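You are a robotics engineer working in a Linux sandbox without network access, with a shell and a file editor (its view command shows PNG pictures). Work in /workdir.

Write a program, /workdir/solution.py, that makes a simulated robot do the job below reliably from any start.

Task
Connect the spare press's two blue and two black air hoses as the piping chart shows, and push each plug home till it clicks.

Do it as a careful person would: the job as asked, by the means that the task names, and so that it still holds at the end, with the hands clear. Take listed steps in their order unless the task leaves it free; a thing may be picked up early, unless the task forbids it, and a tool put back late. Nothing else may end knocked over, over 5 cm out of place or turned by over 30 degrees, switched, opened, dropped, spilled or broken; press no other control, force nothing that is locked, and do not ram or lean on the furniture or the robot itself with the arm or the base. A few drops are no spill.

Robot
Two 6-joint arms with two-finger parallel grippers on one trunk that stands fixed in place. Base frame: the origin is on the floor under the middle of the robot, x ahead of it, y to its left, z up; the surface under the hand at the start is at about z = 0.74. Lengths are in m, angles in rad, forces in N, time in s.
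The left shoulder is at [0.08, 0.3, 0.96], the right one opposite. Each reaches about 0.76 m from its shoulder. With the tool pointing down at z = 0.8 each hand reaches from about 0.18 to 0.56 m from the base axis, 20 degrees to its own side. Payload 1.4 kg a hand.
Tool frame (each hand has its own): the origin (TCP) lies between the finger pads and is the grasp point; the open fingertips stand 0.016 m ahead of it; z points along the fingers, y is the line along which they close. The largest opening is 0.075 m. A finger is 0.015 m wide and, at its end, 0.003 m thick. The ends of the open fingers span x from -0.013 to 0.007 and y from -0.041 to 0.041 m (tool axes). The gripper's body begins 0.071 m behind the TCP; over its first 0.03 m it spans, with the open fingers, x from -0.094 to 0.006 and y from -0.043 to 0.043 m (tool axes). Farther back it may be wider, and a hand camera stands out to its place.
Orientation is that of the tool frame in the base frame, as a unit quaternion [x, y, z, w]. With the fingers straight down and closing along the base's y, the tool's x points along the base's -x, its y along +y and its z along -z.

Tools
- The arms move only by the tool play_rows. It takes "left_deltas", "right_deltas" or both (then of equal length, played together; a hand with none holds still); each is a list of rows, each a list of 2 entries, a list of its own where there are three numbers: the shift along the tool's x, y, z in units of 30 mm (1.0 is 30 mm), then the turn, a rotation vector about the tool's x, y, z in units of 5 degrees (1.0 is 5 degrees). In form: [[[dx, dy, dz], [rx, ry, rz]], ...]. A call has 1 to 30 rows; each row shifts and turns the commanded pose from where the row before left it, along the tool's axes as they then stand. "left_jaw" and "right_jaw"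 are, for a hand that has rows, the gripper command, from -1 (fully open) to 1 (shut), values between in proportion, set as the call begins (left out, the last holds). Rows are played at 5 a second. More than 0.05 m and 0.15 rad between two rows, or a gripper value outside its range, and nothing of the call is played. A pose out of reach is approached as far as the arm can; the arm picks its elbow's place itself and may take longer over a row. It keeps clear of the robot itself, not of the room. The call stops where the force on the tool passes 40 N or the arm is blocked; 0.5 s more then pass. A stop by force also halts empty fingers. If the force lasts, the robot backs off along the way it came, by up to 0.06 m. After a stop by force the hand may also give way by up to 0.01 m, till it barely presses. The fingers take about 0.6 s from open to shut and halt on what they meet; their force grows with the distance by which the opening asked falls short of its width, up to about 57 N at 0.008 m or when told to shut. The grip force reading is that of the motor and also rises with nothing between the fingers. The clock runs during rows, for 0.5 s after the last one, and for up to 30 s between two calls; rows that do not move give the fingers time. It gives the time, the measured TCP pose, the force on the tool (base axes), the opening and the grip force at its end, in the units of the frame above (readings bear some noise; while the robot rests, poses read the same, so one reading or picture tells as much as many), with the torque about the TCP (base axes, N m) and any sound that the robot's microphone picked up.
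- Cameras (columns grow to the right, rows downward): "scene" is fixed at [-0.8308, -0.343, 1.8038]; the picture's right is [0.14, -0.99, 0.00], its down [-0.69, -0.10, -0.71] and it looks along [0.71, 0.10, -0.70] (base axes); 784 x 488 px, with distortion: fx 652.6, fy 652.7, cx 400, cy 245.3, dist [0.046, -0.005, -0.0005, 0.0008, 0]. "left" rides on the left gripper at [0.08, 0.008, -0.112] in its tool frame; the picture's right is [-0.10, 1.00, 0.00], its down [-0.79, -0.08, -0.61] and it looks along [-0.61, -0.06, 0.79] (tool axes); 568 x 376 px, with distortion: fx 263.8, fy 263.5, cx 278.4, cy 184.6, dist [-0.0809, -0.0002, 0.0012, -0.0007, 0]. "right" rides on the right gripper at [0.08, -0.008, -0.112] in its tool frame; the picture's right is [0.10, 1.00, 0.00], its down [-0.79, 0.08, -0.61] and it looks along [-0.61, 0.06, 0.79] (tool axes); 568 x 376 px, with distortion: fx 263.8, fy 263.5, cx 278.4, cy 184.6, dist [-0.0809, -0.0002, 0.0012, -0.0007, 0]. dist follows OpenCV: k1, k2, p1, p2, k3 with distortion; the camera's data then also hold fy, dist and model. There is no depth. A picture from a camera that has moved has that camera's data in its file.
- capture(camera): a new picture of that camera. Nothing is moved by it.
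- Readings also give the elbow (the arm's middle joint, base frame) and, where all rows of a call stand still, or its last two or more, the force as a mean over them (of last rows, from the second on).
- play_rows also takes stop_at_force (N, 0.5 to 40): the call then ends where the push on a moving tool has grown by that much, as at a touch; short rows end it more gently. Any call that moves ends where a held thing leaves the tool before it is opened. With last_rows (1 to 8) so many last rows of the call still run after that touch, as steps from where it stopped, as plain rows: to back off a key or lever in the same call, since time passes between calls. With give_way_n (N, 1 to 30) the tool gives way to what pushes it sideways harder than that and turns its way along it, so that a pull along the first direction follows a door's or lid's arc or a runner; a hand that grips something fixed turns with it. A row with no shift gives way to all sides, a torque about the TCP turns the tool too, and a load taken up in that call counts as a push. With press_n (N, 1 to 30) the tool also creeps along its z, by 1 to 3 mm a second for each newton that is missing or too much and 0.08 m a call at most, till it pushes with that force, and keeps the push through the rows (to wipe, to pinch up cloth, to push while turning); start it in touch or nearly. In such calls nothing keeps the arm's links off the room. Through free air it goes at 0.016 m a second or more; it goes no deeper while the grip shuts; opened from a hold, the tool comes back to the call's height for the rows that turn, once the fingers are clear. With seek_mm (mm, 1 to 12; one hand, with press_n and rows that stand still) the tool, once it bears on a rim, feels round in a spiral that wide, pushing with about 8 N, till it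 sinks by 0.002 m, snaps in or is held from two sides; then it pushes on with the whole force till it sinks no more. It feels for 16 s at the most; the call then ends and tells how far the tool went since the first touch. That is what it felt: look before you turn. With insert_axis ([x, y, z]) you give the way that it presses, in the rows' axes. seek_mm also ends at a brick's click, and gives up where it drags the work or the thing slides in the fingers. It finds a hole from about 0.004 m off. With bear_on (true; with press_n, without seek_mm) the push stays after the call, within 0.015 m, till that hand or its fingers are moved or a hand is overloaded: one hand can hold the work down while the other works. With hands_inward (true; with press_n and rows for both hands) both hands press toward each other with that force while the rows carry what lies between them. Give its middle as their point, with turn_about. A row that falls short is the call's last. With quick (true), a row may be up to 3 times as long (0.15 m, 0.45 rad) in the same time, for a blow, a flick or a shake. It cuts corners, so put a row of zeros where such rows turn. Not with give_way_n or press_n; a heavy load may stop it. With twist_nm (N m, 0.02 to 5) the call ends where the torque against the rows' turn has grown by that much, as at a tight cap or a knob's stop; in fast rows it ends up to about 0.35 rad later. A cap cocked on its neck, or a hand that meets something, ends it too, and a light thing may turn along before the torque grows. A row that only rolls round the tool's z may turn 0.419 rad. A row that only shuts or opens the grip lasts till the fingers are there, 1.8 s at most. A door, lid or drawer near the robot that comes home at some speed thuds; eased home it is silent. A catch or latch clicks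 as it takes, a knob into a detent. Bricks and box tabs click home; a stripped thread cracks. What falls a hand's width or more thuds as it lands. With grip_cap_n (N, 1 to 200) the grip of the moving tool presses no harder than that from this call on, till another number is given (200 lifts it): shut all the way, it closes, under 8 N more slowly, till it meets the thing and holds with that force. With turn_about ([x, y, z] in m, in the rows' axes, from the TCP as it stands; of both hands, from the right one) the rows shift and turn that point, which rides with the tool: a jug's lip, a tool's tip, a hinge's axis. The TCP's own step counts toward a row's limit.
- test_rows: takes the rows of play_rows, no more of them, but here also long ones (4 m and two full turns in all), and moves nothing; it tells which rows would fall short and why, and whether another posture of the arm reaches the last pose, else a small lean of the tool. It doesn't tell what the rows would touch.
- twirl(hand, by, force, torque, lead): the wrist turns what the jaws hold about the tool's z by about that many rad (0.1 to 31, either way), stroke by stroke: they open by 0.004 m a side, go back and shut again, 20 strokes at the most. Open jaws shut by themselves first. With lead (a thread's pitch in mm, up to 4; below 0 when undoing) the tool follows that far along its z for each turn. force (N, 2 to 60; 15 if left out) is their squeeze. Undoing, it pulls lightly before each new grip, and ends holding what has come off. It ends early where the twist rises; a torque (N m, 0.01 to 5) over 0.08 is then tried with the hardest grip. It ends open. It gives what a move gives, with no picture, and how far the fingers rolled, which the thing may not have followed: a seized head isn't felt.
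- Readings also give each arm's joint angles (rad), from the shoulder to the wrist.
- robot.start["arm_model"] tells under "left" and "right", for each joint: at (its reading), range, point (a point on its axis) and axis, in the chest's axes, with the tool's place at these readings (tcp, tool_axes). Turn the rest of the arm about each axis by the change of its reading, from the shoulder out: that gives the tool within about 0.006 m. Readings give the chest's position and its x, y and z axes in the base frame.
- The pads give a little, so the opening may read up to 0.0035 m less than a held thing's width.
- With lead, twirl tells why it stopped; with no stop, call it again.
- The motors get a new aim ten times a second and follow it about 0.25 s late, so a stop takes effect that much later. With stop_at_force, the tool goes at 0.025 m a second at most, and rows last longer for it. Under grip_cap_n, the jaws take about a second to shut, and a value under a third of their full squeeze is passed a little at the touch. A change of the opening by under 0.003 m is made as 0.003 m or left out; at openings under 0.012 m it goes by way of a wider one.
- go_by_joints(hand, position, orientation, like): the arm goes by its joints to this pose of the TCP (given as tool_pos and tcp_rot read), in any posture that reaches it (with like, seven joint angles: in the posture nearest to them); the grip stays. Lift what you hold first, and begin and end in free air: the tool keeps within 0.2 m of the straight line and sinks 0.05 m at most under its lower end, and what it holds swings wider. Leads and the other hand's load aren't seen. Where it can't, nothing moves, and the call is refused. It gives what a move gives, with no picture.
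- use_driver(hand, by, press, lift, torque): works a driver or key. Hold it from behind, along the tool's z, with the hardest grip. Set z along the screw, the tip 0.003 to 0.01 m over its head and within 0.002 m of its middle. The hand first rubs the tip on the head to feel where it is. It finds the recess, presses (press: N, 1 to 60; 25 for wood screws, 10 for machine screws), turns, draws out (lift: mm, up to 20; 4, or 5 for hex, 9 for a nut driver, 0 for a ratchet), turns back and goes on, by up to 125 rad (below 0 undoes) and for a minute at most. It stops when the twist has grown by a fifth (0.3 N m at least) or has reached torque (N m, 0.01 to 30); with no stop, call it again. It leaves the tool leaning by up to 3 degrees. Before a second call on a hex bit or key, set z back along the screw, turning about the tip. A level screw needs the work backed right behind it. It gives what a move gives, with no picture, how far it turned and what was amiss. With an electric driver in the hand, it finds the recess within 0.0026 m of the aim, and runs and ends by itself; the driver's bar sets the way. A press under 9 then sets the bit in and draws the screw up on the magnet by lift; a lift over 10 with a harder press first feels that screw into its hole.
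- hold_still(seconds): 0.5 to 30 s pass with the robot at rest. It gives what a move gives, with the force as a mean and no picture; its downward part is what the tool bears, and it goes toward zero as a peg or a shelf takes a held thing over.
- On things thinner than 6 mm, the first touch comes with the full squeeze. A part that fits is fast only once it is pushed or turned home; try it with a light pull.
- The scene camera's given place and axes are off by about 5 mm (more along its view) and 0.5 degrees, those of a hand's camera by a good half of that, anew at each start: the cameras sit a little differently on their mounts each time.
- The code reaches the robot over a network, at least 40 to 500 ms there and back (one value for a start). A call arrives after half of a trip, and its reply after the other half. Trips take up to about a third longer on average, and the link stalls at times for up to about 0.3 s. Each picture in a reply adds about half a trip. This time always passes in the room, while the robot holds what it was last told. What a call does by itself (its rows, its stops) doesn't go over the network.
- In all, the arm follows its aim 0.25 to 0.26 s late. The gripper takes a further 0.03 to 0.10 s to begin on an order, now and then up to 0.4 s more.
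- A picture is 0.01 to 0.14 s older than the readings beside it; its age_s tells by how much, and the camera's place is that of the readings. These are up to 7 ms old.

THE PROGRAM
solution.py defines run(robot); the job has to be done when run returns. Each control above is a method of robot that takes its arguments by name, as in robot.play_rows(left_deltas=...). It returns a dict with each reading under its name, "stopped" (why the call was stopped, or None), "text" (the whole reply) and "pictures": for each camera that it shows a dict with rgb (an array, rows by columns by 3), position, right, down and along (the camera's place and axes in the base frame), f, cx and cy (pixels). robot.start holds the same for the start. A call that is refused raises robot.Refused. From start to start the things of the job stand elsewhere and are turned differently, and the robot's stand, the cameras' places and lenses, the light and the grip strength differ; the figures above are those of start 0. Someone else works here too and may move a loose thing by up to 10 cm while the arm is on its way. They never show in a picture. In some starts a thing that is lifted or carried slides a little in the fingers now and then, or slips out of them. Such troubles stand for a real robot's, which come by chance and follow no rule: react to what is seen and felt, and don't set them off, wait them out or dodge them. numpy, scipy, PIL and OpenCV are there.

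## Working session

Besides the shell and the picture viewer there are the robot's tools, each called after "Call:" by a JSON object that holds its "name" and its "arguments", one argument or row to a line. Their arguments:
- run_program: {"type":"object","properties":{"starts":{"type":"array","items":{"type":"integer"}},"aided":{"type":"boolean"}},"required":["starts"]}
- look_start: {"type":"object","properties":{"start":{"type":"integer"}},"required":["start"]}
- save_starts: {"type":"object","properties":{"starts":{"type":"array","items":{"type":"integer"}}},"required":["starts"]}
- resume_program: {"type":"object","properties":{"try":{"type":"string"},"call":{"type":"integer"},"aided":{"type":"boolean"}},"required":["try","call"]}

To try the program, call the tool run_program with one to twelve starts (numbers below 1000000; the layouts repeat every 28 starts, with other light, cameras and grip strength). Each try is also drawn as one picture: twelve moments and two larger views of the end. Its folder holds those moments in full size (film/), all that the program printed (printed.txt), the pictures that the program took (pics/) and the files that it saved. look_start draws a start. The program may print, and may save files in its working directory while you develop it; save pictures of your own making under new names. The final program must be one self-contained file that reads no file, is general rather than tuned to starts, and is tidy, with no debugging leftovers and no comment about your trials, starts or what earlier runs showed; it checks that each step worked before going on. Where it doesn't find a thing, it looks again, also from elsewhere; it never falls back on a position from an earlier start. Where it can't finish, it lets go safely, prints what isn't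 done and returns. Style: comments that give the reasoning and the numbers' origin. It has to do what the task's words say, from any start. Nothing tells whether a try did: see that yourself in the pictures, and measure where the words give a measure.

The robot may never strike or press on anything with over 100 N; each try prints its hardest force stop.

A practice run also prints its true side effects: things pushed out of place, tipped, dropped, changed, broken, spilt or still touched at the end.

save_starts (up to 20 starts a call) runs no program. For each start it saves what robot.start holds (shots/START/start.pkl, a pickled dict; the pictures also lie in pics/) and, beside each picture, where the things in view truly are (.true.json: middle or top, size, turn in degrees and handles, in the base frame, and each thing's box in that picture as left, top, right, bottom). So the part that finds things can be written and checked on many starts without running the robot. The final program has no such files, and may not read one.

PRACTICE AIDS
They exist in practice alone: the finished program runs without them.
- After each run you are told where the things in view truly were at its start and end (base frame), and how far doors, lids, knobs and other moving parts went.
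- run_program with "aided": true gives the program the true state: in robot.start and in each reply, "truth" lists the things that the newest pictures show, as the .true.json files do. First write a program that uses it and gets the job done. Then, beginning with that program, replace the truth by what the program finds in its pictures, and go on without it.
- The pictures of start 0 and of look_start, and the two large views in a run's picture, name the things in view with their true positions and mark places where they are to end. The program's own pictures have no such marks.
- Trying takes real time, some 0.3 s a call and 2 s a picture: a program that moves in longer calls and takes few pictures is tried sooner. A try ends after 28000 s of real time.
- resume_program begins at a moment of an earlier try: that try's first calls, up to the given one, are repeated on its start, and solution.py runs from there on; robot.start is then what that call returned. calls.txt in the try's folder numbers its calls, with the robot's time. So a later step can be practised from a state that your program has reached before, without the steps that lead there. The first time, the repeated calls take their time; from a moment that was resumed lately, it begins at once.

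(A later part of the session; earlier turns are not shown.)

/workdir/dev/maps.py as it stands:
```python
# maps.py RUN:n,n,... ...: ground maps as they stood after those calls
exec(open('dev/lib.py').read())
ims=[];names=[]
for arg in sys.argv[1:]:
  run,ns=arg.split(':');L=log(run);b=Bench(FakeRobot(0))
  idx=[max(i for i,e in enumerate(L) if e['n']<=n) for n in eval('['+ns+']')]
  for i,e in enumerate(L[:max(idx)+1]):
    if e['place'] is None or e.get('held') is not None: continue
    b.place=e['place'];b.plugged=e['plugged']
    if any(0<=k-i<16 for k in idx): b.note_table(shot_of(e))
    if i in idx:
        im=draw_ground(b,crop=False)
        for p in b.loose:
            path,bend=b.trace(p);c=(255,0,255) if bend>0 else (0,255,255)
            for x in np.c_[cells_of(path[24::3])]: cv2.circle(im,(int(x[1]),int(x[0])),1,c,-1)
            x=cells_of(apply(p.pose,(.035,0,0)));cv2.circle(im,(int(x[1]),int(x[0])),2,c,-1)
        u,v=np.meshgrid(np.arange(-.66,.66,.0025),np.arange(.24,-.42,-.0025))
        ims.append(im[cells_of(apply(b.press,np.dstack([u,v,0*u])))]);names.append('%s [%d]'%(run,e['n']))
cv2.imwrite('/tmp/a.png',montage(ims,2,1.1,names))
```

Call:
{"name": "resume_program", "arguments": {
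  "try": "064_start160",
  "call": 84,
  "aided": true
}}

```text
start 160: the program ran to its end; ended at 205 s after 65 calls; force stops 0; side effects: none; picture: runs/071_start160/film.png
truly, at the start (base frame, m): blue air hose middle [-0.049, -0.499, 0.744]; blue hose plug middle [-0.148, -0.442, 0.747], turned -133.0 degrees; blue hose plug middle [-0.122, -0.412, 0.747], turned -141.0 degrees; blue air hose middle [0.088, -0.589, 0.745]; blue hose plug middle [-0.024, -0.569, 0.747], turned -119.0 degrees; blue hose plug middle [-0.011, -0.532, 0.747], turned 11.0 degrees; black air hose middle [0.375, -0.022, 0.744]; black hose plug middle [0.488, -0.028, 0.747], turned 74.0 degrees; black hose plug middle [0.479, -0.068, 0.747], turned 66.0 degrees; black air hose middle [0.357, -0.106, 0.744]; black hose plug middle [0.468, -0.128, 0.747], turned 66.0 degrees; black hose plug middle [0.453, -0.166, 0.747], turned 58.0 degrees; spare press middle [0.272, -0.431, 0.789], turned -123.0 degrees; piping chart middle [0.445, -0.609, 0.873], turned -138.0 degrees
truly, at the end (base frame, m): blue air hose middle [-0.049, -0.499, 0.744]; blue hose plug middle [-0.148, -0.442, 0.747], turned -134.0 degrees; blue hose plug middle [-0.122, -0.412, 0.747], turned -136.0 degrees; blue air hose middle [0.062, -0.687, 0.747]; blue hose plug middle [-0.063, -0.682, 0.747], turned 60.0 degrees; blue hose plug middle [0.013, -0.71, 0.75], turned -48.0 degrees; black air hose middle [0.375, -0.022, 0.744]; black hose plug middle [0.488, -0.028, 0.747], turned 74.0 degrees; black hose plug middle [0.479, -0.068, 0.747], turned 66.0 degrees; black air hose middle [0.357, -0.106, 0.744]; black hose plug middle [0.468, -0.128, 0.747], turned 66.0 degrees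; black hose plug middle [0.453, -0.166, 0.747], turned 58.0 degrees; spare press middle [0.272, -0.431, 0.787], turned -123.0 degrees; piping chart middle [0.445, -0.609, 0.873], turned -138.0 degrees
064_start160:84
[15] take blue (245,-181,-161) right flip 0 pitch 12 roll 0 crowd 0.14
 [30]   touch True [-0.8 -3.4 -4.7]
 [33] lay (301,-55,-91) PULL 0.1
 [41]   pushes 4:25.1/7^0.0 4:30.6/2^0.0 5:33.7/1^0.0 6:36.7/1^0.0 8:39.0/1^0.0 9:42.4/1^0.0 11:117.7/35^0.0
 [53]   touch True [ 1.2  3.3 -3.9]
```

```bash
cd /workdir; python3 dev/maps.py 070_start158:999 071_start160:999
```

```text
(no output)
```

View /tmp/a.png

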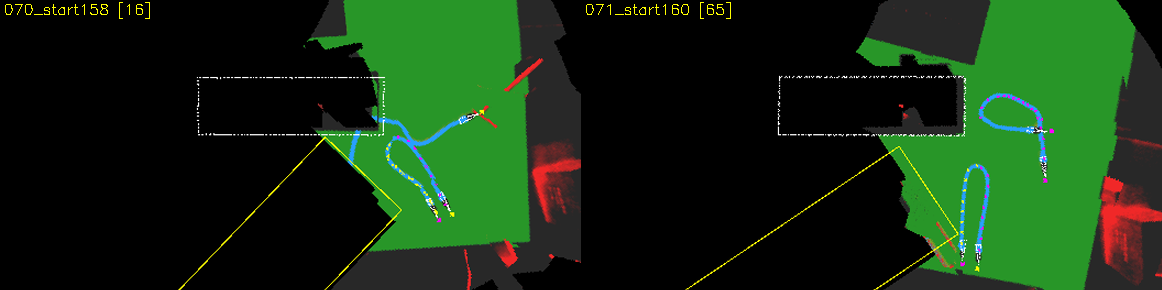

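```bash
cd /workdir && wc -l src/*.py && cat dev/x13.py && cat dev/build.sh && cat dev/mkstate.py
```

```text
   165 src/10_kin.py
   172 src/20_cam.py
   140 src/30_press.py
   190 src/35_plug.py
   193 src/40_arm.py
   329 src/50_bench.py
   244 src/60_plan.py
   413 src/65_hands.py
   433 src/70_job.py
  2279 total
def run(robot):
    robot=Tap(robot);j,H=restore(robot);b=j.bench
    j.stale=j.zone((0.15,0.52),(-0.36,0.12));j.scan(j.stale);j.pulls=1
    try:
        while j.pulls<3 and j.free_hose(): j.scan(j.stale)
    except Setback as why: print(why)
    save();print(*[l[:330] for l in open('log.txt') if not any(k in l for k in ('scan','choose','tip'))])
cd /workdir; cat src/*.py dev/hook.py $1 > solution.py; python3 -m pyflakes solution.py 2>/dev/null | grep -v redefinition | head; python3 -c "compile(open('solution.py').read(),'s','exec')"
# mkstate.py RUN:n ... -> dev/state.py with the program's state at those looks
import sys;sys.path.insert(0,'/workdir/dev')
from lib import *
out={}
for a in sys.argv[1:]:
    run,n=a.split(':');L=log(run);e=[x for x in L if x['n']<=int(n)][-1];s=int(run.split('start')[1])
    first={h:[x for x in L if x['hand']==h][0] for h in SIDE}
    last={h:[x for x in L if x['hand']==h and x['n']<=int(n)][-1] for h in SIDE}
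    out[a]=dict(hand=e['hand'],q=e['q'].tolist(),place=e['place'].tolist(),chart=[x for x in L if x['place'] is not None][5]['place'].tolist(),plugged=sorted(e['plugged']),held=None if e['held'] is None else e['held'].tolist(),
      arms={h:dict(first=first[h]['q'].tolist(),mount=last[h]['mount'].tolist(),error=np.r_[last[h]['error'],0][:10].tolist()) for h in SIDE})
open('/workdir/dev/state.py','w').write('STATES='+repr(out)+'''
def restore(robot):
    st=dict(robot.start);pics={}
    for h in SIDE: r=robot.capture(camera=h);st.update(r);pics[h]=r['pictures'][h]
    st['pictures']=pics;robot.start=st;j=Job(robot);b=j.bench
    key=min(STATES,key=lambda k:np.abs(b.arms[STATES[k]['hand']].q-STATES[k]['q']).max());S=STATES[key];print(key)
    for h,a in b.arms.items():
        for k,v in S['arms'][h].items(): setattr(a,k,np.array(v))
        a.look()
    b.place=np.array(S['chart']);b.chart=b.home=b.press;b.place=np.array(S['place']);b.plugged=set(S['plugged']);b.spread*=0.02;j.calibrated=True
    arm=b.arms[S['hand']];H=None
    if S['held'] is not None:
        arm.held=np.array(S['held']);H=Handling.__new__(Handling);H.bench,H.arm,H.bias=b,arm,np.eye(4)
    return j,H
''')
```

```bash
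cd /workdir && cat src/70_job.py
```

```text
# ---------------------------------------------------------------- the job

MOST_SETBACKS, MOST_MOVES = 24, 36  # a job without trouble takes 3 to 6 moves
MOST_PULLS, MOST_SHOVES, MOST_RETURNS, MOST_CLEARINGS = 4, 12, 6, 4
MOST_SLIDE, MOST_SHIFT = 0.066, 0.044  # how far the press is moved for a while, and left: it has to end within 5 cm


def viewpoint(hand, place, height=0.96, turn=0.0, pitch=0.0):
    """A tool frame from which the camera has the place on the table above the fingers in its picture."""
    x, y = place[:2] - arm_base(hand)[:2]
    return from_polar(hand, np.array([np.clip(np.arctan2(y, x), -2.3, 2.3), np.clip(np.hypot(x, y) - 0.02, 0.24, 0.43),
                                      height, turn, pitch, 0.0]))


class Job:
    def __init__(self, robot):
        self.bench = Bench(robot)
        self.moves = dict.fromkeys(PORT_U, 0)  # how often a plug was to be laid ready for each port
        self.clearings = dict.fromkeys(PORT_U, 0)  # how often another hose has been moved out of its way
        self.calibrated, self.pulls, self.shoves, self.returns = False, 0, 0, 0
        self.stale = None  # the points of the table that want a new look; None for all

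    def calibrate_cameras(self):
        for arm in self.bench.arms.values():
            arm.mount, _ = fit_mount(arm.look(), arm.given_mount)

    def find_press(self):
        bench = self.bench
        for bearing in (None, -30, 40, 0, 75, -55):
            for hand, arm in bench.arms.items():
                if bearing is not None:
                    bench.use(hand)
                    bench.travel(arm, from_polar(hand, np.array([bearing * DEG * SIDE[hand], 0.25, 0.99, 0, 0, 0])), 0.02)
                if bench.look(arm, search=True).view is not None:
                    return
        raise Setback('the press is nowhere to be seen')

    def calibrate_arms(self):
        bench = self.bench
        for hand in sorted(SIDE, key=lambda hand: np.linalg.norm(bench.place[:2] - arm_base(hand)[:2])):
            if np.linalg.norm(bench.place[:2] - arm_base(hand)[:2]) < 0.62:
                arm = bench.use(hand)
                for u, height, turn, pitch in ((-0.1, 0.95, 0, 0), (0, 0.92, 30, 10), (0.1, 0.95, 0, 0), (0, 0.92, -30, 0)):
                    bench.travel(arm, viewpoint(hand, apply(bench.press, (u, -0.03, 0)), height, turn * DEG, pitch * DEG), 0.02)
                    bench.look(arm, search=True)
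        bench.chart = bench.press

    def zone(self, us, vs):
        """Points that cover that part of the table, in the press's frame."""
        u, v = np.meshgrid(np.arange(min(us), max(us) + MM, 0.025), np.arange(min(vs), max(vs) + MM, 0.025))
        X = apply(self.bench.press, np.c_[u.ravel(), v.ravel(), np.full(u.size, LYING_Z - TABLE)])
        return X[self.bench.room(X) > 0]

    def scan(self, X):
        """Looks at the points from above, each time from where most of the rest shows."""
        bench, views = self.bench, []
        if not len(X):
            return
        for hand, arm in bench.arms.items():
            poses = from_polar(hand, np.array([(SIDE[hand] * bearing * DEG, distance, 0.96, turn * DEG, 0, 0) for bearing in range(-60, 136, 15)
                                               for distance in (0.23, 0.3, 0.37, 0.44) for turn in (-60, 0, 60)]))
            for pose in poses[(bench.clearance(hand, poses, 0.02) > 0.04) & (poses[:, 1, 3] * SIDE[hand] > -0.05)]:
                camera = pose @ arm.mount
                # A plug has to show as a whole.
                shown = np.linalg.norm(X - camera[:3, 3], axis=1) < 0.45
                for d in patch((-20, 20), (-20, 20)):
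                    shown &= bench.in_sight(arm.shot, X + d, camera)
                views.append((arm, pose, shown))
        rest = np.ones(len(X), bool)
        while True:
            arm, pose, shown = max(views, key=lambda view: (view[2] & rest).mean() / (1 + np.linalg.norm(view[0].pose[:3, 3] - view[1][:3, 3])))
            if (shown & rest).mean() <= 0.015:
                return
            bench.travel(bench.use(arm.hand), pose, 0.02)
            bench.look(arm)
            rest &= ~shown

    def pinches(self, paths, port, anchor, otherwise):
        """Ways to take the hoses themselves, with their costs. otherwise is that of the best way to take a plug."""
        bench, colour = self.bench, COLOUR_OF[port]
        if not anchor:  # a loose hose is best held at its waist, and must not be mistaken for a seated one
            seated = [apply(bench.press, mouth(other) - [0, LEG / 2, 0]) for other in bench.plugged if COLOUR_OF[other] == colour]
            stretches = [(stretch, 40 * (WAIST - stretch.back) + (not stretch.side) * DRAGGING / 2)
                         for path in paths for stretch in bench.stretches(colour, path, WAIST - 0.01)
                         if all(np.linalg.norm(stretch.place - place) > 0.14 for place in seated)]
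        elif otherwise > 2 * REGRIP:
            if not paths:  # the loose end is out of sight, so the hose is followed from its port
                start = bench.press @ port_frame(anchor, HOME)
                start[2, 3] = LYING_Z
                paths = [bench.trace(Stretch(colour, start))[0][::-1]]
            stretches = [(stretch, REGRIP + 20 * (HOSE_LENGTH - stretch.slack)) for stretch in bench.stretches(colour, paths[0], 0.26)]
        else:
            stretches = []
        return [(cost + more, grip) for stretch, more in stretches for grip, cost in grips_for(bench, stretch)]

    def choose(self, plugs, port, anchor=None, limits=()):
        """The best way to bring one of the plugs nearer to the port: a grip, and where to lay it, or None to seat it.

        anchor holds its hose's other end. With limits, the hose is only laid ready, outside those work zones.
        """
        bench, options, grips = self.bench, [(np.inf, None, None)], []
        ways, side = {} if limits else seaters(bench, port), np.sign(PORT_U[port])
        paths, fuss = [], 0 if anchor else np.clip(15 - 1.5 * self.moves[port], 0, 12)
        for plug in plugs:
            path, bend = bench.trace(plug)
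            paths.append(path)
            # Once this plug is seated, the other has to lie beyond the port, where the hand has room. It does if the
            # hose bends that way, uncrossed, and is drawn in from there. Each move in vain makes that count less.
            inward = bend == side or side * apply(inverse(plug.pose), path[-1])[1] > -0.008
            u, v, _ = apply(inverse(bench.press), path[-1]) - mouth(port) + [0, LEG, 0]
            inside = rescale(side * u * min(LEG / np.hypot(u, v), 1), 0.11, 0.05)
            unseen = not any(np.linalg.norm(other.place - path[-1]) < 0.04 for other in bench.loose if other.colour == plug.colour)
            # A plug that is turned far while its hose stays lying throws a loop in it.
            coiled = rescale(np.arccos(unit(plug.pose[:3, 0]) @ bench.press[:3, 1]), 70 * DEG, 115 * DEG)
            for grip, cost in grips_for(bench, plug):
                grips.append((cost + (0 if anchor else DRAGGING), grip))
                if (grip.hand, grip.pitch) in ways and not grip.flip and not grip.roll:
                    options.append((cost + ways[grip.hand, grip.pitch] - min(ways.values())
                                    + fuss * max(inward, inside, unseen, coiled), grip, None))
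        if min(cost for cost, _, _ in options) > REGRIP:
            grips += self.pinches(paths, port, anchor, min((cost for cost, _ in grips), default=np.inf))
            best = {(grip.hand, grip.flip, bool(grip.plug.back)): (cost, grip) for cost, grip in sorted(grips, key=lambda item: -item[0])}
            spots = Spots(bench, anchor, limits)
            for cost, grip in best.values():
                spot, more = spots.best(grip, port)
                options.append((cost + more, grip, spot))
        return min(options, key=lambda option: option[0])[1:]

    def bring(self, grip, spot, port, anchor=None):
        """Does what was chosen."""
        bench = self.bench
        if grip is None:
            raise Setback('no plug can be taken')
        handling, before = Handling(bench, grip), apply(grip.plug.pose, (0.5 * grip.plug.back, 0, 0))
        self.moves[port] += spot is not None
        try:
            if grip.plug.back:
                handling.pinch()
                bench.forget_hose(grip.plug.colour, grip.plug.path)
            else:
                handling.take()
            if spot is None:
                handling.seat(port, anchor)
            elif anchor and grip.plug.back:
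                handling.drag(spot)
            else:
                handling.lay(spot, anchor is None)
        except Setback:
            bench.failed.append(grip)
            handling.give_up(anchor)
            raise
        bench.failed = [old for old in bench.failed if old.plug.colour != grip.plug.colour]
        X = self.zone((-0.56, 0.56), (-0.4, 0.16))
        after = apply(bench.press, mouth(port)) if spot is None else spot[:3, 3]
        self.stale = X[(np.linalg.norm(X - before, axis=1) < 0.17) | (np.linalg.norm(X - after, axis=1) < 0.28)]

    def free_hose(self):
        """Pulls at a hose that runs under the press. Returns False if there is none."""
        bench, options = self.bench, []
        for plug in bench.loose if self.pulls < MOST_PULLS and not bench.plugged else ():
            pulls = list(pulls_for(bench, plug))
            for (grip, cost), (more, start, length) in itertools.product(grips_for(bench, plug) if pulls else (), pulls):
                poses = shifted(grip.frame(start), np.outer((0, length), start[:3, 0]) + 0.025 * UP)
                ends = tightness(bench.clearance(grip.hand, poses, 0.014)) + strain(bench.arms[grip.hand].angles(poses), 0.3)
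                options.append((cost + more + ends.max(), grip, start, length))
        cost, grip, start, length = min(options, key=lambda option: option[0], default=(np.inf, None, None, None))
        if cost == np.inf:
            return False
        self.pulls += 1
        handling = Handling(bench, grip)
        try:
            handling.take()
            handling.draw_out(start, length)
        except Setback:
            bench.failed.append(grip)
            handling.give_up(None)
            raise
        bench.doubt_press(0.005)
        X = self.zone((-0.56, 0.56), (-0.4, 0.16))
        self.stale = X[np.linalg.norm(X - start[:3, 3], axis=1) < 0.27]
        return True

    def least_room(self):
        """The hand's clearance at the tightest of the empty ports."""
        bench = self.bench
        return min(max(seat_room(bench, hand, port, SEAT_PITCHES[1]) for hand in SIDE) for port in PORT_U if port not in bench.plugged)

    def room_wanted(self):
        """How far each end of the press should go back for the hand to fit between the ports and the platform."""
        bench, start = self.bench, self.bench.place
        best = -np.inf, None
        for left, right in sorted(np.ndindex(13, 13), key=lambda steps: sum(steps) + max(steps)):
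            left, right = 0.006 * left, 0.006 * right
            moved = bench.chart @ frame(spin(2, (right - left) / 0.36), (0, (left + right) / 2, 0))
            if left + right > 2 * MOST_SLIDE:
                continue
            bench.place = np.r_[moved[:2, 3], heading_of(moved[:3, 0])]
            room = self.least_room()
            best = max(best, (room, (left, right)))
            if room > 0.011:
                break
        bench.place = start
        return best[1]

    def shove(self, target, sense, distance, port=None):
        """Slides the press back (sense 1) or forward, with the side of the shut fingers against that point of it."""
        bench, way, options = self.bench, sense * self.bench.press[:3, 1], []
        for hand in SIDE:
            for facing in (1, -1):
                point = np.array([-3, 4.5 * facing * sense, 6]) * MM
                for pitch in (0.0, 12 * DEG, -8 * DEG):
                    R = attitude(heading_of(facing * bench.press[:3, 0]), pitch)
                    line = frame(R, apply(bench.press, target) - R @ point)
                    q = bench.arms[hand].angles(shifted(line, distance * way))
                    room = bench.clearance(hand, shifted(line, np.outer([-0.012], way)), SHUT, port)[0]
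                    if room > 0.002 and joint_room(q) > 0:
                        aim = q + jacobian(hand, q, point).T @ way * 24 / STIFFNESS
                        options.append((min(room, 0.012) * 40 + min(joint_room(aim), 0.4) - abs(pitch), hand, line, point))
        if not options:
            raise Setback('the press cannot be reached')
        _, hand, line, point = max(options, key=lambda option: option[0])
        arm, near = bench.use(hand), -0.009 * way
        bench.travel(arm, shifted(line, near + 0.06 * UP), SHUT)
        before = bench.press
        bench.look(arm)
        line = bench.press @ inverse(before) @ line
        arm.follow([shifted(line, near + z * UP) for z in (0.03, 0.012)], 0.012)
        arm.settle(shifted(line, near), 1.5 * MM)
        arm.follow([line], 0.012, free=False)
        for force in (4, 9):
            arm.push(line, point, force * way)
        start = last = way @ apply(arm.pose, point)
        for _ in range(30):  # the force eases off as the press moves, or it would run on
            arm.push(line, point, force * way)
            now = way @ apply(arm.pose, point)
            moved = now - start - 0.25 * MM * (force - 9)  # so much the arm gives, unread
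            if moved > distance - 5 * MM or force > 26:
                break
            force, last = force + 1.2 - 0.16 * (now - last) / MM - 0.6 * (moved > 3 * MM), now
        arm.relax()
        arm.follow([shifted(arm.pose, -0.012 * way), shifted(arm.pose, -0.012 * way + 0.05 * UP)], 0.012, free=False)
        bench.press_slid(target[0], sense * max(moved, 0))
        self.look_at_press(arm, target[0] / 2)
        if self.stale is not None:
            self.stale = np.vstack([self.stale, self.zone((-0.3, 0.3), (-0.1, 0.16))])

    def look_at_press(self, arm, u=0.0):
        bench = self.bench
        for turn in (0, 30, -30):
            bench.travel(arm, viewpoint(arm.hand, apply(bench.press, (u, -0.03, 0)), 0.95, turn * DEG), 0.02)
            if bench.look(arm, search=True).view is not None:
                return
        raise Setback('the press is out of sight')

    def make_room(self):
        """Slides the press back from the platform, end by end, if the hand would not fit in between."""
        bench = self.bench
        while self.shoves < MOST_SHOVES and self.least_room() < (0.005 if bench.plugged else 0.009):
            now = inverse(bench.chart) @ bench.press
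            short = self.room_wanted() - apply(now, [(-0.18, 0, 0), (0.18, 0, 0)])[:, 1]
            spare = MOST_SLIDE - np.linalg.norm(now[:2, 3])
            free = [port for port in (('LEFT A', 'LEFT B'), ('RIGHT A', 'RIGHT B'))[short.argmax()] if port not in bench.plugged]
            if short.max() < 0.003 or spare < 0.004 or not free:
                return
            self.shoves += 1
            self.shove(mouth(free[0]), 1, min(short.max() + 0.004, 0.03, spare / 0.5), free[0])

    def draw_back(self):
        """While the press stands too far from its place, pushes it forward at the cylinder that is farther back."""
        bench, ends = self.bench, np.array([(-0.18, 0.053, 0.05), (0.18, 0.053, 0.05)])
        while self.returns < MOST_RETURNS:
            moved = inverse(bench.chart) @ bench.press
            excess = np.linalg.norm(moved[:2, 3]) - MOST_SHIFT
            if excess < 0 or moved[1, 3] < 0.01:
                return
            self.returns += 1
            self.shove(ends[apply(moved, ends)[:, 1].argmax()], -1, min(2 * excess + 0.012, 0.03))

    def clear_away(self, plugs, port, limit):
        """Moves one of these plugs' hoses out of the port's work zone. Returns False if that can't be done."""
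        outer = [hose[1] for hose in HOSES if self.bench.plugged.isdisjoint(hose)]
        begun = sum(len(self.bench.plugged.intersection(hose)) == 1 for hose in HOSES)
        plugs = [plug for plug in plugs if any(COLOUR_OF[other] == plug.colour for other in outer)]
        if not plugs or begun > 1 or self.clearings[port] == MOST_CLEARINGS:
            return False
        colour = plugs[0].colour
        # It is laid ready for its own port if it can be, but not where other hoses are to be seated before it.
        own = [other for other in outer if COLOUR_OF[other] == colour][-1]
        limits = [limit + np.sign(limit) * 0.03, *(np.sign(PORT_U[other]) * STAGE for other in outer[:outer.index(own)] if other != port)]
        grip, spot = self.choose([plug for plug in plugs if plug.colour == colour], own, None, limits)
        if grip is not None:
            self.clearings[port] += 1
            self.bring(grip, spot, own)
        return grip is not None

    def begin_hose(self, port, paths):
        """Does the next thing toward seating the first plug of a hose. paths holds each loose plug's hose."""
        bench, colour = self.bench, COLOUR_OF[port]
        own = [plug for plug in paths if plug.colour == colour]
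        if own and bench.unplugged(colour) > 2:
            nearest = min(own, key=lambda plug: np.linalg.norm(paths[plug] - apply(bench.press, mouth(port)), axis=1).mean())
            own = [plug for plug in own if plug is nearest or np.linalg.norm(plug.place - paths[nearest][-1]) < 0.04]
        grip, spot = self.choose(own, port)
        # Its other plug will land up to 0.19 m beyond the port, and is hard to take well if it lies on a hose there.
        ready = grip is not None and spot is None
        limit = np.sign(PORT_U[port]) * ((abs(PORT_U[port]) + 0.19 if ready else STAGE) - 0.03 * self.clearings[port])
        others = [plug for plug, path in paths.items() if plug not in own and work_zone(bench, path, limit).mean() > 0.15]
        if others and others[0].colour == colour and not ready:
            others += own  # either of two alike hoses may go
        if not self.clear_away(others, port, limit):
            self.bring(grip, spot, port)

    def end_hose(self, port, anchor, paths):
        """Does the next thing toward seating the second plug of the hose that anchor holds."""
        bench, colour = self.bench, COLOUR_OF[port]
        plugs, bend = [plug for plug in paths if plug.colour == colour], apply(bench.press, mouth(anchor) - [0, LEG, 0])

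        def doubt(plug):
            """Its hose has to bend in front of the anchor, and should not lead to another loose plug."""
            paired = any(np.linalg.norm(other.place - paths[plug][-1]) < 0.03 for other in plugs if other is not plug)
            return np.linalg.norm(plug.bend - bend) + 0.1 * paired

        mates = [plug for plug in sorted(plugs, key=doubt)[:1] if doubt(plug) < 0.24 or bench.unplugged(colour) == 1]
        if mates and mates[0].crowding > 0.5 and any(grip.plug.colour == colour for grip in bench.failed[-1:]):
            others = [plug for plug, path in paths.items()
                      if plug is not mates[0] and np.linalg.norm(path - mates[0].place, axis=1).min() < 0.03]
            if self.clear_away(others, port, np.sign(PORT_U[anchor]) * STAGE):
                return
        self.bring(*self.choose(mates, port, anchor), port, anchor)

    def step(self):
        """Does the next thing that is wanted, from a fresh look."""
        bench = self.bench
        # A hose that is begun comes first. Its outer port does, so that the other plug trails on the open table.
        colour, *ports = min((hose for hose in HOSES if not bench.plugged.issuperset(hose[1:])), key=bench.plugged.isdisjoint)
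        port, other = sorted(ports, key=lambda port: port in bench.plugged)
        self.make_room()
        self.survey(colour)
        if self.free_hose():
            return
        paths = {plug: bench.trace(plug)[0] for plug in bench.loose}
        if other in bench.plugged:
            self.end_hose(port, other, paths)
        else:
            self.begin_hose(port, paths)

    def inspect(self):
        """Looks the ports over, and takes up again any that twice shows empty and never plugged."""
        bench, empty = self.bench, dict.fromkeys(self.bench.plugged, 0)
        for arm in bench.arms.values():
            arm.pops = 0
        for u, turn in ((-0.09, 0), (0.09, 0), (-0.14, 30), (0.14, -30), (0, 0)):
            if not empty:
                return
            place = apply(bench.press, (u, -0.06, 0))
            arm = bench.use(min(SIDE, key=lambda hand: np.linalg.norm(place - arm_base(hand))))
            bench.travel(arm, viewpoint(arm.hand, place, 0.95, turn * DEG), 0.02)
            shot = bench.look(arm)
            for port in list(empty):
                verdict = shows_plug(shot, port, COLOUR_OF[port])
                empty[port] += verdict is not None
                if verdict:
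                    del empty[port]
        bench.plugged -= {port for port, count in empty.items() if count > 1}

    def survey(self, colour):
        """Looks again where things may have moved, and after a setback all over, farther out too if a plug is missing."""
        bench = self.bench
        if self.stale is not None:
            self.scan(self.stale)
            return
        self.scan(self.zone((-0.52, 0.52), (-0.36, 0.12)))
        if sum(plug.colour == colour for plug in bench.loose) < bench.unplugged(colour):
            X = self.zone((-0.66, 0.66), (-0.52, 0.24))
            u, v, _ = apply(inverse(bench.press), X).T
            table = np.maximum(bench.ground['table'], 1 - bench.ground['seen'])
            self.scan(X[((np.abs(u) > 0.52) | (np.abs(v + 0.12) > 0.24)) & (blur(table, 8)[cells_of(X)] > 0.5)])

    def prepare(self):
        if not self.calibrated:
            self.calibrate_cameras()
            self.find_press()
            self.calibrate_arms()
            self.calibrated = True
        self.scan(self.zone((-0.52, 0.52), (-0.36, 0.12)))
        while self.free_hose():
            self.scan(self.stale)
        self.stale = np.zeros((0, 3))

    def work(self):
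        """Goes on from a fresh look after each setback, till the job is done or there is no hope of it."""
        bench, prepared, setbacks = self.bench, False, 0
        while setbacks < MOST_SETBACKS and sum(self.moves.values()) < MOST_MOVES:
            try:
                if not prepared:
                    self.prepare()
                    prepared = True
                if any(arm.pops for arm in bench.arms.values()):
                    self.inspect()
                    raise Setback('a plug was heard to pop out')
                if len(bench.plugged) < len(PORT_U):
                    self.step()
                    continue
                self.draw_back()
                self.inspect()
                if len(bench.plugged) == len(PORT_U):
                    return
                raise Setback('a plug has come out')
            except Setback as why:
                print(f'Setback: {why}')
                setbacks, self.stale = setbacks + 1, None

    def finish(self):
        try:
            if self.calibrated:
                self.draw_back()
        except Setback as why:
            print(f'The press could not be put back: {why}')
        for arm in self.bench.arms.values():
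            try:
                self.bench.park(arm)
            except Setback as why:
                print(f'The {arm.hand} arm could not be parked: {why}')
        missing = [f'{colour} plug in port {port}' for port, colour in COLOUR_OF.items() if port not in self.bench.plugged]
        print('Not done: ' + ', '.join(missing) if missing else 'All eight plugs have clicked home.')


def run(robot):
    job = Job(robot)
    job.work()
    job.finish()
```

```bash
cd /workdir && python3 dev/mkstate.py 064_start158:232 && sh dev/build.sh "dev/state.py dev/x13.py" && echo ok
```

```text
ok
```

Call:
{"name": "resume_program", "arguments": {
  "try": "064_start158",
  "call": 232,
  "aided": true
}}

```text
start 158: the program crashed; ended at 476 s after 12 calls; force stops 0; side effects: none; picture: runs/072_start158/film.png
truly, at the start (base frame, m): blue air hose middle [-0.04, -0.552, 0.747]; blue hose plug middle [-0.152, -0.525, 0.747], turned -118.0 degrees; blue hose plug middle [-0.132, -0.489, 0.747], turned -127.0 degrees; blue hose plug middle [0.001, -0.525, 0.747], turned -86.0 degrees; blue hose plug middle [0.008, -0.486, 0.747], turned -89.0 degrees; black air hose middle [0.493, -0.057, 0.746]; black hose plug middle [0.588, -0.12, 0.747], turned 43.0 degrees; black hose plug middle [0.559, -0.148, 0.747], turned 35.0 degrees; black air hose middle [0.418, -0.065, 0.744]; black hose plug middle [0.495, -0.149, 0.747], turned 28.0 degrees; black hose plug middle [0.46, -0.17, 0.747], turned 22.0 degrees; spare press middle [0.279, -0.438, 0.789], turned -137.0 degrees; piping chart middle [0.486, -0.559, 0.873], turned -130.0 degrees
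truly, at the end (base frame, m): blue air hose middle [-0.04, -0.526, 0.744]; blue hose plug middle [-0.154, -0.519, 0.747], turned -106.0 degrees; blue hose plug middle [-0.143, -0.491, 0.747], turned -112.0 degrees; blue air hose middle [0.045, -0.558, 0.745]; blue hose plug middle [-0.059, -0.699, 0.747], turned 141.0 degrees; blue hose plug middle [0.059, -0.412, 0.747], turned -138.0 degrees; black air hose middle [0.493, -0.057, 0.746]; black hose plug middle [0.588, -0.12, 0.747], turned 43.0 degrees; black hose plug middle [0.559, -0.148, 0.747], turned 35.0 degrees; black air hose middle [0.418, -0.065, 0.744]; black hose plug middle [0.495, -0.149, 0.747], turned 28.0 degrees; black hose plug middle [0.46, -0.17, 0.747], turned 22.0 degrees; spare press middle [0.28, -0.44, 0.789], turned -137.0 degrees
064_start158:232
Traceback (most recent call last):
  File "solution.py", line 2408, in run
    save();print(*[l[:330] for l in open('log.txt') if not any(k in l for k in ('scan','choose','tip'))])
           ~~~~~^^^^^^^^^^^^^^^^^^^^^^^^^^^^^^^^^^^^^^^^^^^^^^^^^^^^^^^^^^^^^^^^^^^^^^^^^^^^^^^^^^^^^^^^^
  File "solution.py", line 2386, in <lambda>
    print=lambda *a,_p=print,**k: None if str(a[0]).startswith('Setback:') else _p(*a,**k)
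                                              ~^^^
IndexError: tuple index out of range
```

```bash
cd /workdir && cat runs/072_start158/calls.txt | tail -14; cat dev/hook.py; sed -n '/^def pulls_for/,/^class Spots/p' src/60_plan.py; cat dev/d5.py
```

```text
231 476.5 s play_rows
232 461.9 s capture
233 462.3 s capture
234 462.7 s capture
235 463.0 s capture
236 463.4 s capture
237 464.9 s go_by_joints
238 466.4 s play_rows
239 468.8 s play_rows
240 469.1 s capture
241 472.3 s play_rows
242 472.5 s capture
243 475.8 s play_rows
244 476.1 s capture


# ================= development only
import pickle as _pk, traceback as _tb, time as _time, sys as _sys
np.set_printoptions(precision=4,suppress=True,linewidth=200)
LOG=[];NOW={'n':0,'truth':None};_OUT=open('log.txt','w')
def say(*a): print('[%d]'%NOW['n'],*[np.round(x,4) if isinstance(x,(float,np.floating)) else x for x in a],file=_OUT,flush=True)
class Tap:
    def __init__(s,r): s._r=r;s.start=r.start;s.Refused=r.Refused
    def __getattr__(s,k):
        f=getattr(s._r,k)
        def g(**a):
            r=f(**a);NOW['n']+=1
            if k=='capture': NOW['truth']=r.get('truth');NOW['pic']=r['pictures'][a['camera']]
            else:
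                x=[l for l in r['text'].split('\n') if not l.startswith(('left_','right_','chest','time','stops so')) and 'allow a turn' not in l and 'was blocked' not in l]
                if x: say('   >',[l[:150] for l in x])
            return r
        return g
_look=Arm.look
def _logged(arm):
    sh=_look(arm);b=NOW['bench']
    LOG.append(dict(n=NOW['n'],hand=arm.hand,pic={k:v for k,v in NOW['pic'].items() if k!='rgb'},png=cv2.imencode('.png',NOW['pic']['rgb'])[1],pose=sh.pose,view=None,opening=sh.opening,mount=arm.mount,q=arm.q,error=arm.error,place=b.place,truth=NOW['truth'],tool=arm.pose,plugged=set(b.plugged),held=arm.held))
    return sh
Arm.look=_logged
def _wrap(cls,name,before=None,after=None):
    f=getattr(cls,name)
    def g(s,*a,**k):
        if before: before(s,*a,**k)
        r=f(s,*a,**k)
        if after: after(s,r,*a,**k)
        return r
    setattr(cls,name,g)
def _b(s,r,*a,**k): NOW['bench']=s
_wrap(Bench,'__init__',after=_b)
def _b(s,r,*a,**k): LOG[-1].update(pose=r.pose,view=r.view,place=s.place)
_wrap(Bench,'look',after=_b)
def _dir(t):
    y=(t['yaw']-90)*DEG;s=np.sin(t['tilt']*DEG);d=np.array([np.cos(y)*s,np.sin(y)*s,-np.cos(t['tilt']*DEG)]);return d*np.sign(d@NOW['bench'].press[:3,1])
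def uvh(T): b=NOW['bench'];u,v,z=apply(inverse(b.press),T[:3,3])*1e3;return '(%d,%d,%d)'%(u,v,wrap(heading_of(T[:3,0])-b.place[2]-np.pi/2)/DEG)
def loose(): return ' '.join(p.colour[2]+uvh(p.pose)+'%.1f'%p.crowding for p in NOW['bench'].loose)
def true_plug(c):
    T=[t for t in NOW['truth'] or [] if 'plug' in t['name']]
    return min(T,key=lambda t:np.linalg.norm(t['centre']-c)) if T else None
def true_press():
    T=[t for t in NOW['truth'] or [] if t['name']=='spare press']
    return frame(spin(2,T[0]['yaw']*DEG),[*T[0]['centre'][:2],.74]) if T else None
def _b(s,r,port,*a,**k):
    t=true_plug((s.arm.pose@s.arm.held)[:3,3]);P=true_press();x=''
    if t and P is not None: x=' true %s dir %s press %s'%(((apply(inverse(P),t['centre']+.02*_dir(t))-mouth(port))*1e3).round(1),(_dir(t)@P[:3,:3]/DEG)[::2].round(),(P[:2,3]*1e3).round())
    say('  tip',(r[0]*1e3).round(1),((inverse(r[1])@s.arm.pose@s.arm.held)[:3,0]/DEG)[::2].round(),'' if LOG[-1]['view'] is not None else 'NOVIEW',x)
_wrap(Handling,'depth',after=_b)
def _a(s,*a): g=s.grip;say('take',g.plug.colour,uvh(g.plug.pose),g.hand,'flip',g.flip,'pitch %d roll %d'%(round(g.pitch/DEG),round(g.roll/DEG)),'crowd %.2f'%g.plug.crowding)
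_a0=_a
def _b(s,r,*a):
    a=s.arm;t=true_plug((a.pose@a.held)[:3,3])
    say(' held',(a.held[:3,3]*1e3).round(1),'tilt %.1f'%(np.arcsin((a.pose@a.held)[2,0])/DEG),'true',t and (t['tilt']-90,t['centre'][2]),'w',a.opening,'crowd %.2f'%s.grip.plug.crowding)
_wrap(Handling,'take',_a);_wrap(Handling,'measure_hold',None,_b)
_wrap(Handling,'pinch',lambda s:(_a0(s),say('  PINCH',s.grip.plug.back)),lambda s,r:say('  w',s.arm.opening))
_wrap(Handling,'lay',lambda s,spot,*a,**k:say('lay',uvh(spot),a))
_wrap(Handling,'drag',lambda s,spot:say('lay',uvh(spot),'DRAG'),lambda s,r,spot:say('  dragged to',uvh(s.arm.pose)))
_wrap(Handling,'level_plug',lambda s,p:say('  LEVEL tilt %.0f'%(np.arcsin(p[2,0])/DEG)),lambda s,r,*a:say('  levelled',(r[:3,3]*1e3).round(1),s.arm.opening))
_wrap(Handling,'draw_out',lambda s,spot,n:say('lay',uvh(spot),'PULL',n))
_wrap(Handling,'seat',lambda s,port,*a:say('seat',port))
def _b(s,r,*a):
    s.arm.look();b=s.bench
    say('  duck',uvh(s.arm.pose@s.arm.held),'z %d'%((s.arm.pose@s.arm.held)[2,3]*1e3),*['%s%s^%d'%(t['name'][:3],(apply(inverse(b.press),t['centre'])*1e3+[0,0,740]).astype(int),t['top_z']*1e3) for t in NOW['truth'] or [] if 'air hose' in t['name']])
_wrap(Handling,'duck',after=_b)
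_wrap(Handling,'touch_down',after=lambda s,r,goal:(not r or abs(s.arm.pose[2,3]-goal[2,3])>.003) and say('  touch',r,((s.arm.pose[:3,3]-goal[:3,3])*1e3).round(1)))
def _a(s,*a): s._h=s.arm.held
def _b(s,r,*a):
    if s._h is not s.arm.held: say('  SLID',(untwist(inverse(s._h)@s.arm.held)/np.repeat([DEG,MM],3)).round(1))
_wrap(Handling,'check_hold',_a,_b)
def _b(s,r,line,point,force,*a,**k): NOW['F']=np.linalg.norm(force[:2]);NOW.setdefault('pushes',[]).append('%.0f:%.1f%s'%(NOW['F'],1e3*unit(force*[1,1,0])@(apply(s.pose,point)-apply(line,point)),('/%.0f'%(1e3*(apply(s.pose,point)-apply(line,point))[2]))+('B' if r else '')+'^%.1f'%force[2]))
_wrap(Arm,'push',after=_b)
_wrap(Arm,'relax',lambda s:NOW.get('pushes') and say('  pushes',*NOW.pop('pushes')))
_wrap(Job,'scan',after=lambda s,r,*a,**k:say('scan',loose()))
MOVES=[]
_play=Arm.play
def _p(s,aims,*a,**k):
    q=s.q;fr=_sys._getframe(1);r=_play(s,aims,*a,**k)
    if len(aims): MOVES.append(dict(n=NOW['n'],hand=s.hand,q0=q,aims=np.array(aims),q1=s.q,r=r,by=fr.f_code.co_name,free=fr.f_locals.get('free'),held=s.held is not None,lag=s.lag.copy(),goals=fr.f_locals.get('goals')))
    return r
Arm.play=_p
def save(): _pk.dump(MOVES,open('moves.pkl','wb'));_pk.dump(LOG,open('log.pkl','wb'))
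VERB=False
def _b(s,r,poses,*a,**k):
    if VERB: say('    follow',((s.pose[:3,3]-poses[-1][:3,3])*1e3).round(1),'dq',((s.q-s.joints(poses)[-1])*1e3).round(),'turn',((s.joints(poses)[-1]-s._q)*1e3).round(),'lag',(s.lag*1e3).round().ravel().astype(int))
def _a(s,*a,**k): s._q=s.q
_wrap(Arm,'follow',_a,_b)
def _b(s,r,t,sense,d,port=None):
    b=s.bench;P=true_press();say('shoved',port,d*sense,'F',NOW.get('F'),'moved',(untwist(inverse(b.chart)@b.press)/np.repeat([DEG,MM],3))[2:5].round(1),'err',None if P is None else ((b.press-P)[:2,3]*1e3).round(1),'room',[round(1e3*max(seat_room(b,h,p,SEAT_PITCHES[1]) for h in SIDE)) for p in PORT_U])
_wrap(Job,'shove',after=_b)
_wrap(Job,'room_wanted',after=lambda s,r:say('room wanted',r))
_si=Setback.__init__
def _b(s,why): _si(s,why);say('SETBACK',why,[f.name for f in _tb.extract_stack()[-7:-1] if f.name!='g'],'openings',[a.opening for a in NOW['bench'].arms.values()])
Setback.__init__=_b
def _b(s,r,plugs,port,*a): say('choose',port,a,'of',len(plugs),r[0] and (uvh(r[0].plug.pose),r[0].plug.back),None if r[1] is None else uvh(r[1]))
_wrap(Job,'choose',after=_b)
def _b(s,r,line,way): a=s.arm;t=apply(a.held,(TIP,0,0));say('  fed',((apply(a.pose,t)-apply(line,t))@s.bench.press[:3,:3]*1e3).round(1))
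_wrap(Handling,'feed',after=_b)
def run(robot):
    robot=Tap(robot);j=Job(robot);t0=_time.process_time()
    try: j.work();j.finish()
    except Exception: _tb.print_exc(file=_sys.stdout,limit=-3)
    b=j.bench;print('cpu %d'%(_time.process_time()-t0),'moves',sum(j.moves.values()),'shift',(untwist(inverse(b.chart)@b.press)/np.repeat([DEG,MM],3))[2:5].round());save()
print=lambda *a,_p=print,**k: None if str(a[0]).startswith('Setback:') else _p(*a,**k)
MOST_SETBACKS=8
def pulls_for(bench, plug):
    """Ways to pull the plug's hose out from under the press, if it is there: a cost, the plug's frame at the start, the length."""
    path = apply(inverse(bench.press), bench.trace(plug)[0])
    plate = path.clip([-PLATE_U, -PLATE_V, 0], [PLATE_U, PLATE_V, 1])  # its nearest points
    gaps = np.linalg.norm(path - plate, axis=1)
    nearest, i = path[gaps == gaps.min()], gaps.argmin()
    (u, v, _), side, free = path[i], np.sign(path[0, 0]), 0.008 * i
    # A hose that shows on the plate lies on top. The path may also cut off a narrow loop that reaches under it.
    shown = ndimage.maximum_filter(bench.ground[plug.colour], 3) > 0.25
    under = not shown[cells_of(apply(bench.press, path[gaps == 0]))].all()
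    looped = 0.008 < gaps[i] < 0.035 and shown[cells_of(apply(bench.press, np.linspace(path[i], plate[i], 8)[:-1]))].all()
    if not under and not looped:
        return
    behind = bench.press @ frame(np.eye(3), (side * (PLATE_U + 0.012), v, 0))
    inner = shown[cells_of(apply(behind, patch((0,), range(25, 130, 2))))].any()
    # The outer leg is pulled along the press's length, since across that the press would ride along on the hose.
    # What is then left under the corner has to be peeled out square to itself: lengthwise, it holds 40 N.
    if free < 0.21 and not inner:
        pulls = [(-25 * length, 0, (side * (PLATE_U + 0.07), nearest[:, 1].max() - 0.025), length) for length in PULLS]
    else:
        square = np.arctan2(*np.abs(nearest[-1] - nearest[0] + [0, 0.002, 0])[:2])
        pulls = [(2 * abs(slant - square) + 3 * inner - 2, slant, (u, v) + (free - 0.02) * np.array([side * np.cos(slant), -np.sin(slant)]), 0.1)
                 for slant in square + np.array([0, -12, 12, 24]) * DEG]
    for cost, slant, place, length in pulls:
        yield cost - 60 * (side * u + v), bench.press @ frame(spin(2, np.arccos(side) - side * slant), (*place, LYING_Z - TABLE)), length


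class Spots:
exec(open('/workdir/dev/lib.py').read())
class Stop(Exception): pass
def fake(s,*a): 
    print('  take',uvh(b,s.grip.plug.pose),s.grip.hand,s.grip.flip)
def fake2(s,start,length): print('  pull',uvh(b,start),length);raise Stop
Handling.take=fake;Handling.draw_out=fake2;Bench.use=lambda s,h:s.arms[h]
for spec in sys.argv[1:]:
    run,n=spec.split(':');job,b=bench_at(run,int(n));print(spec)
    try: print(job.free_hose())
    except Stop: pass
```

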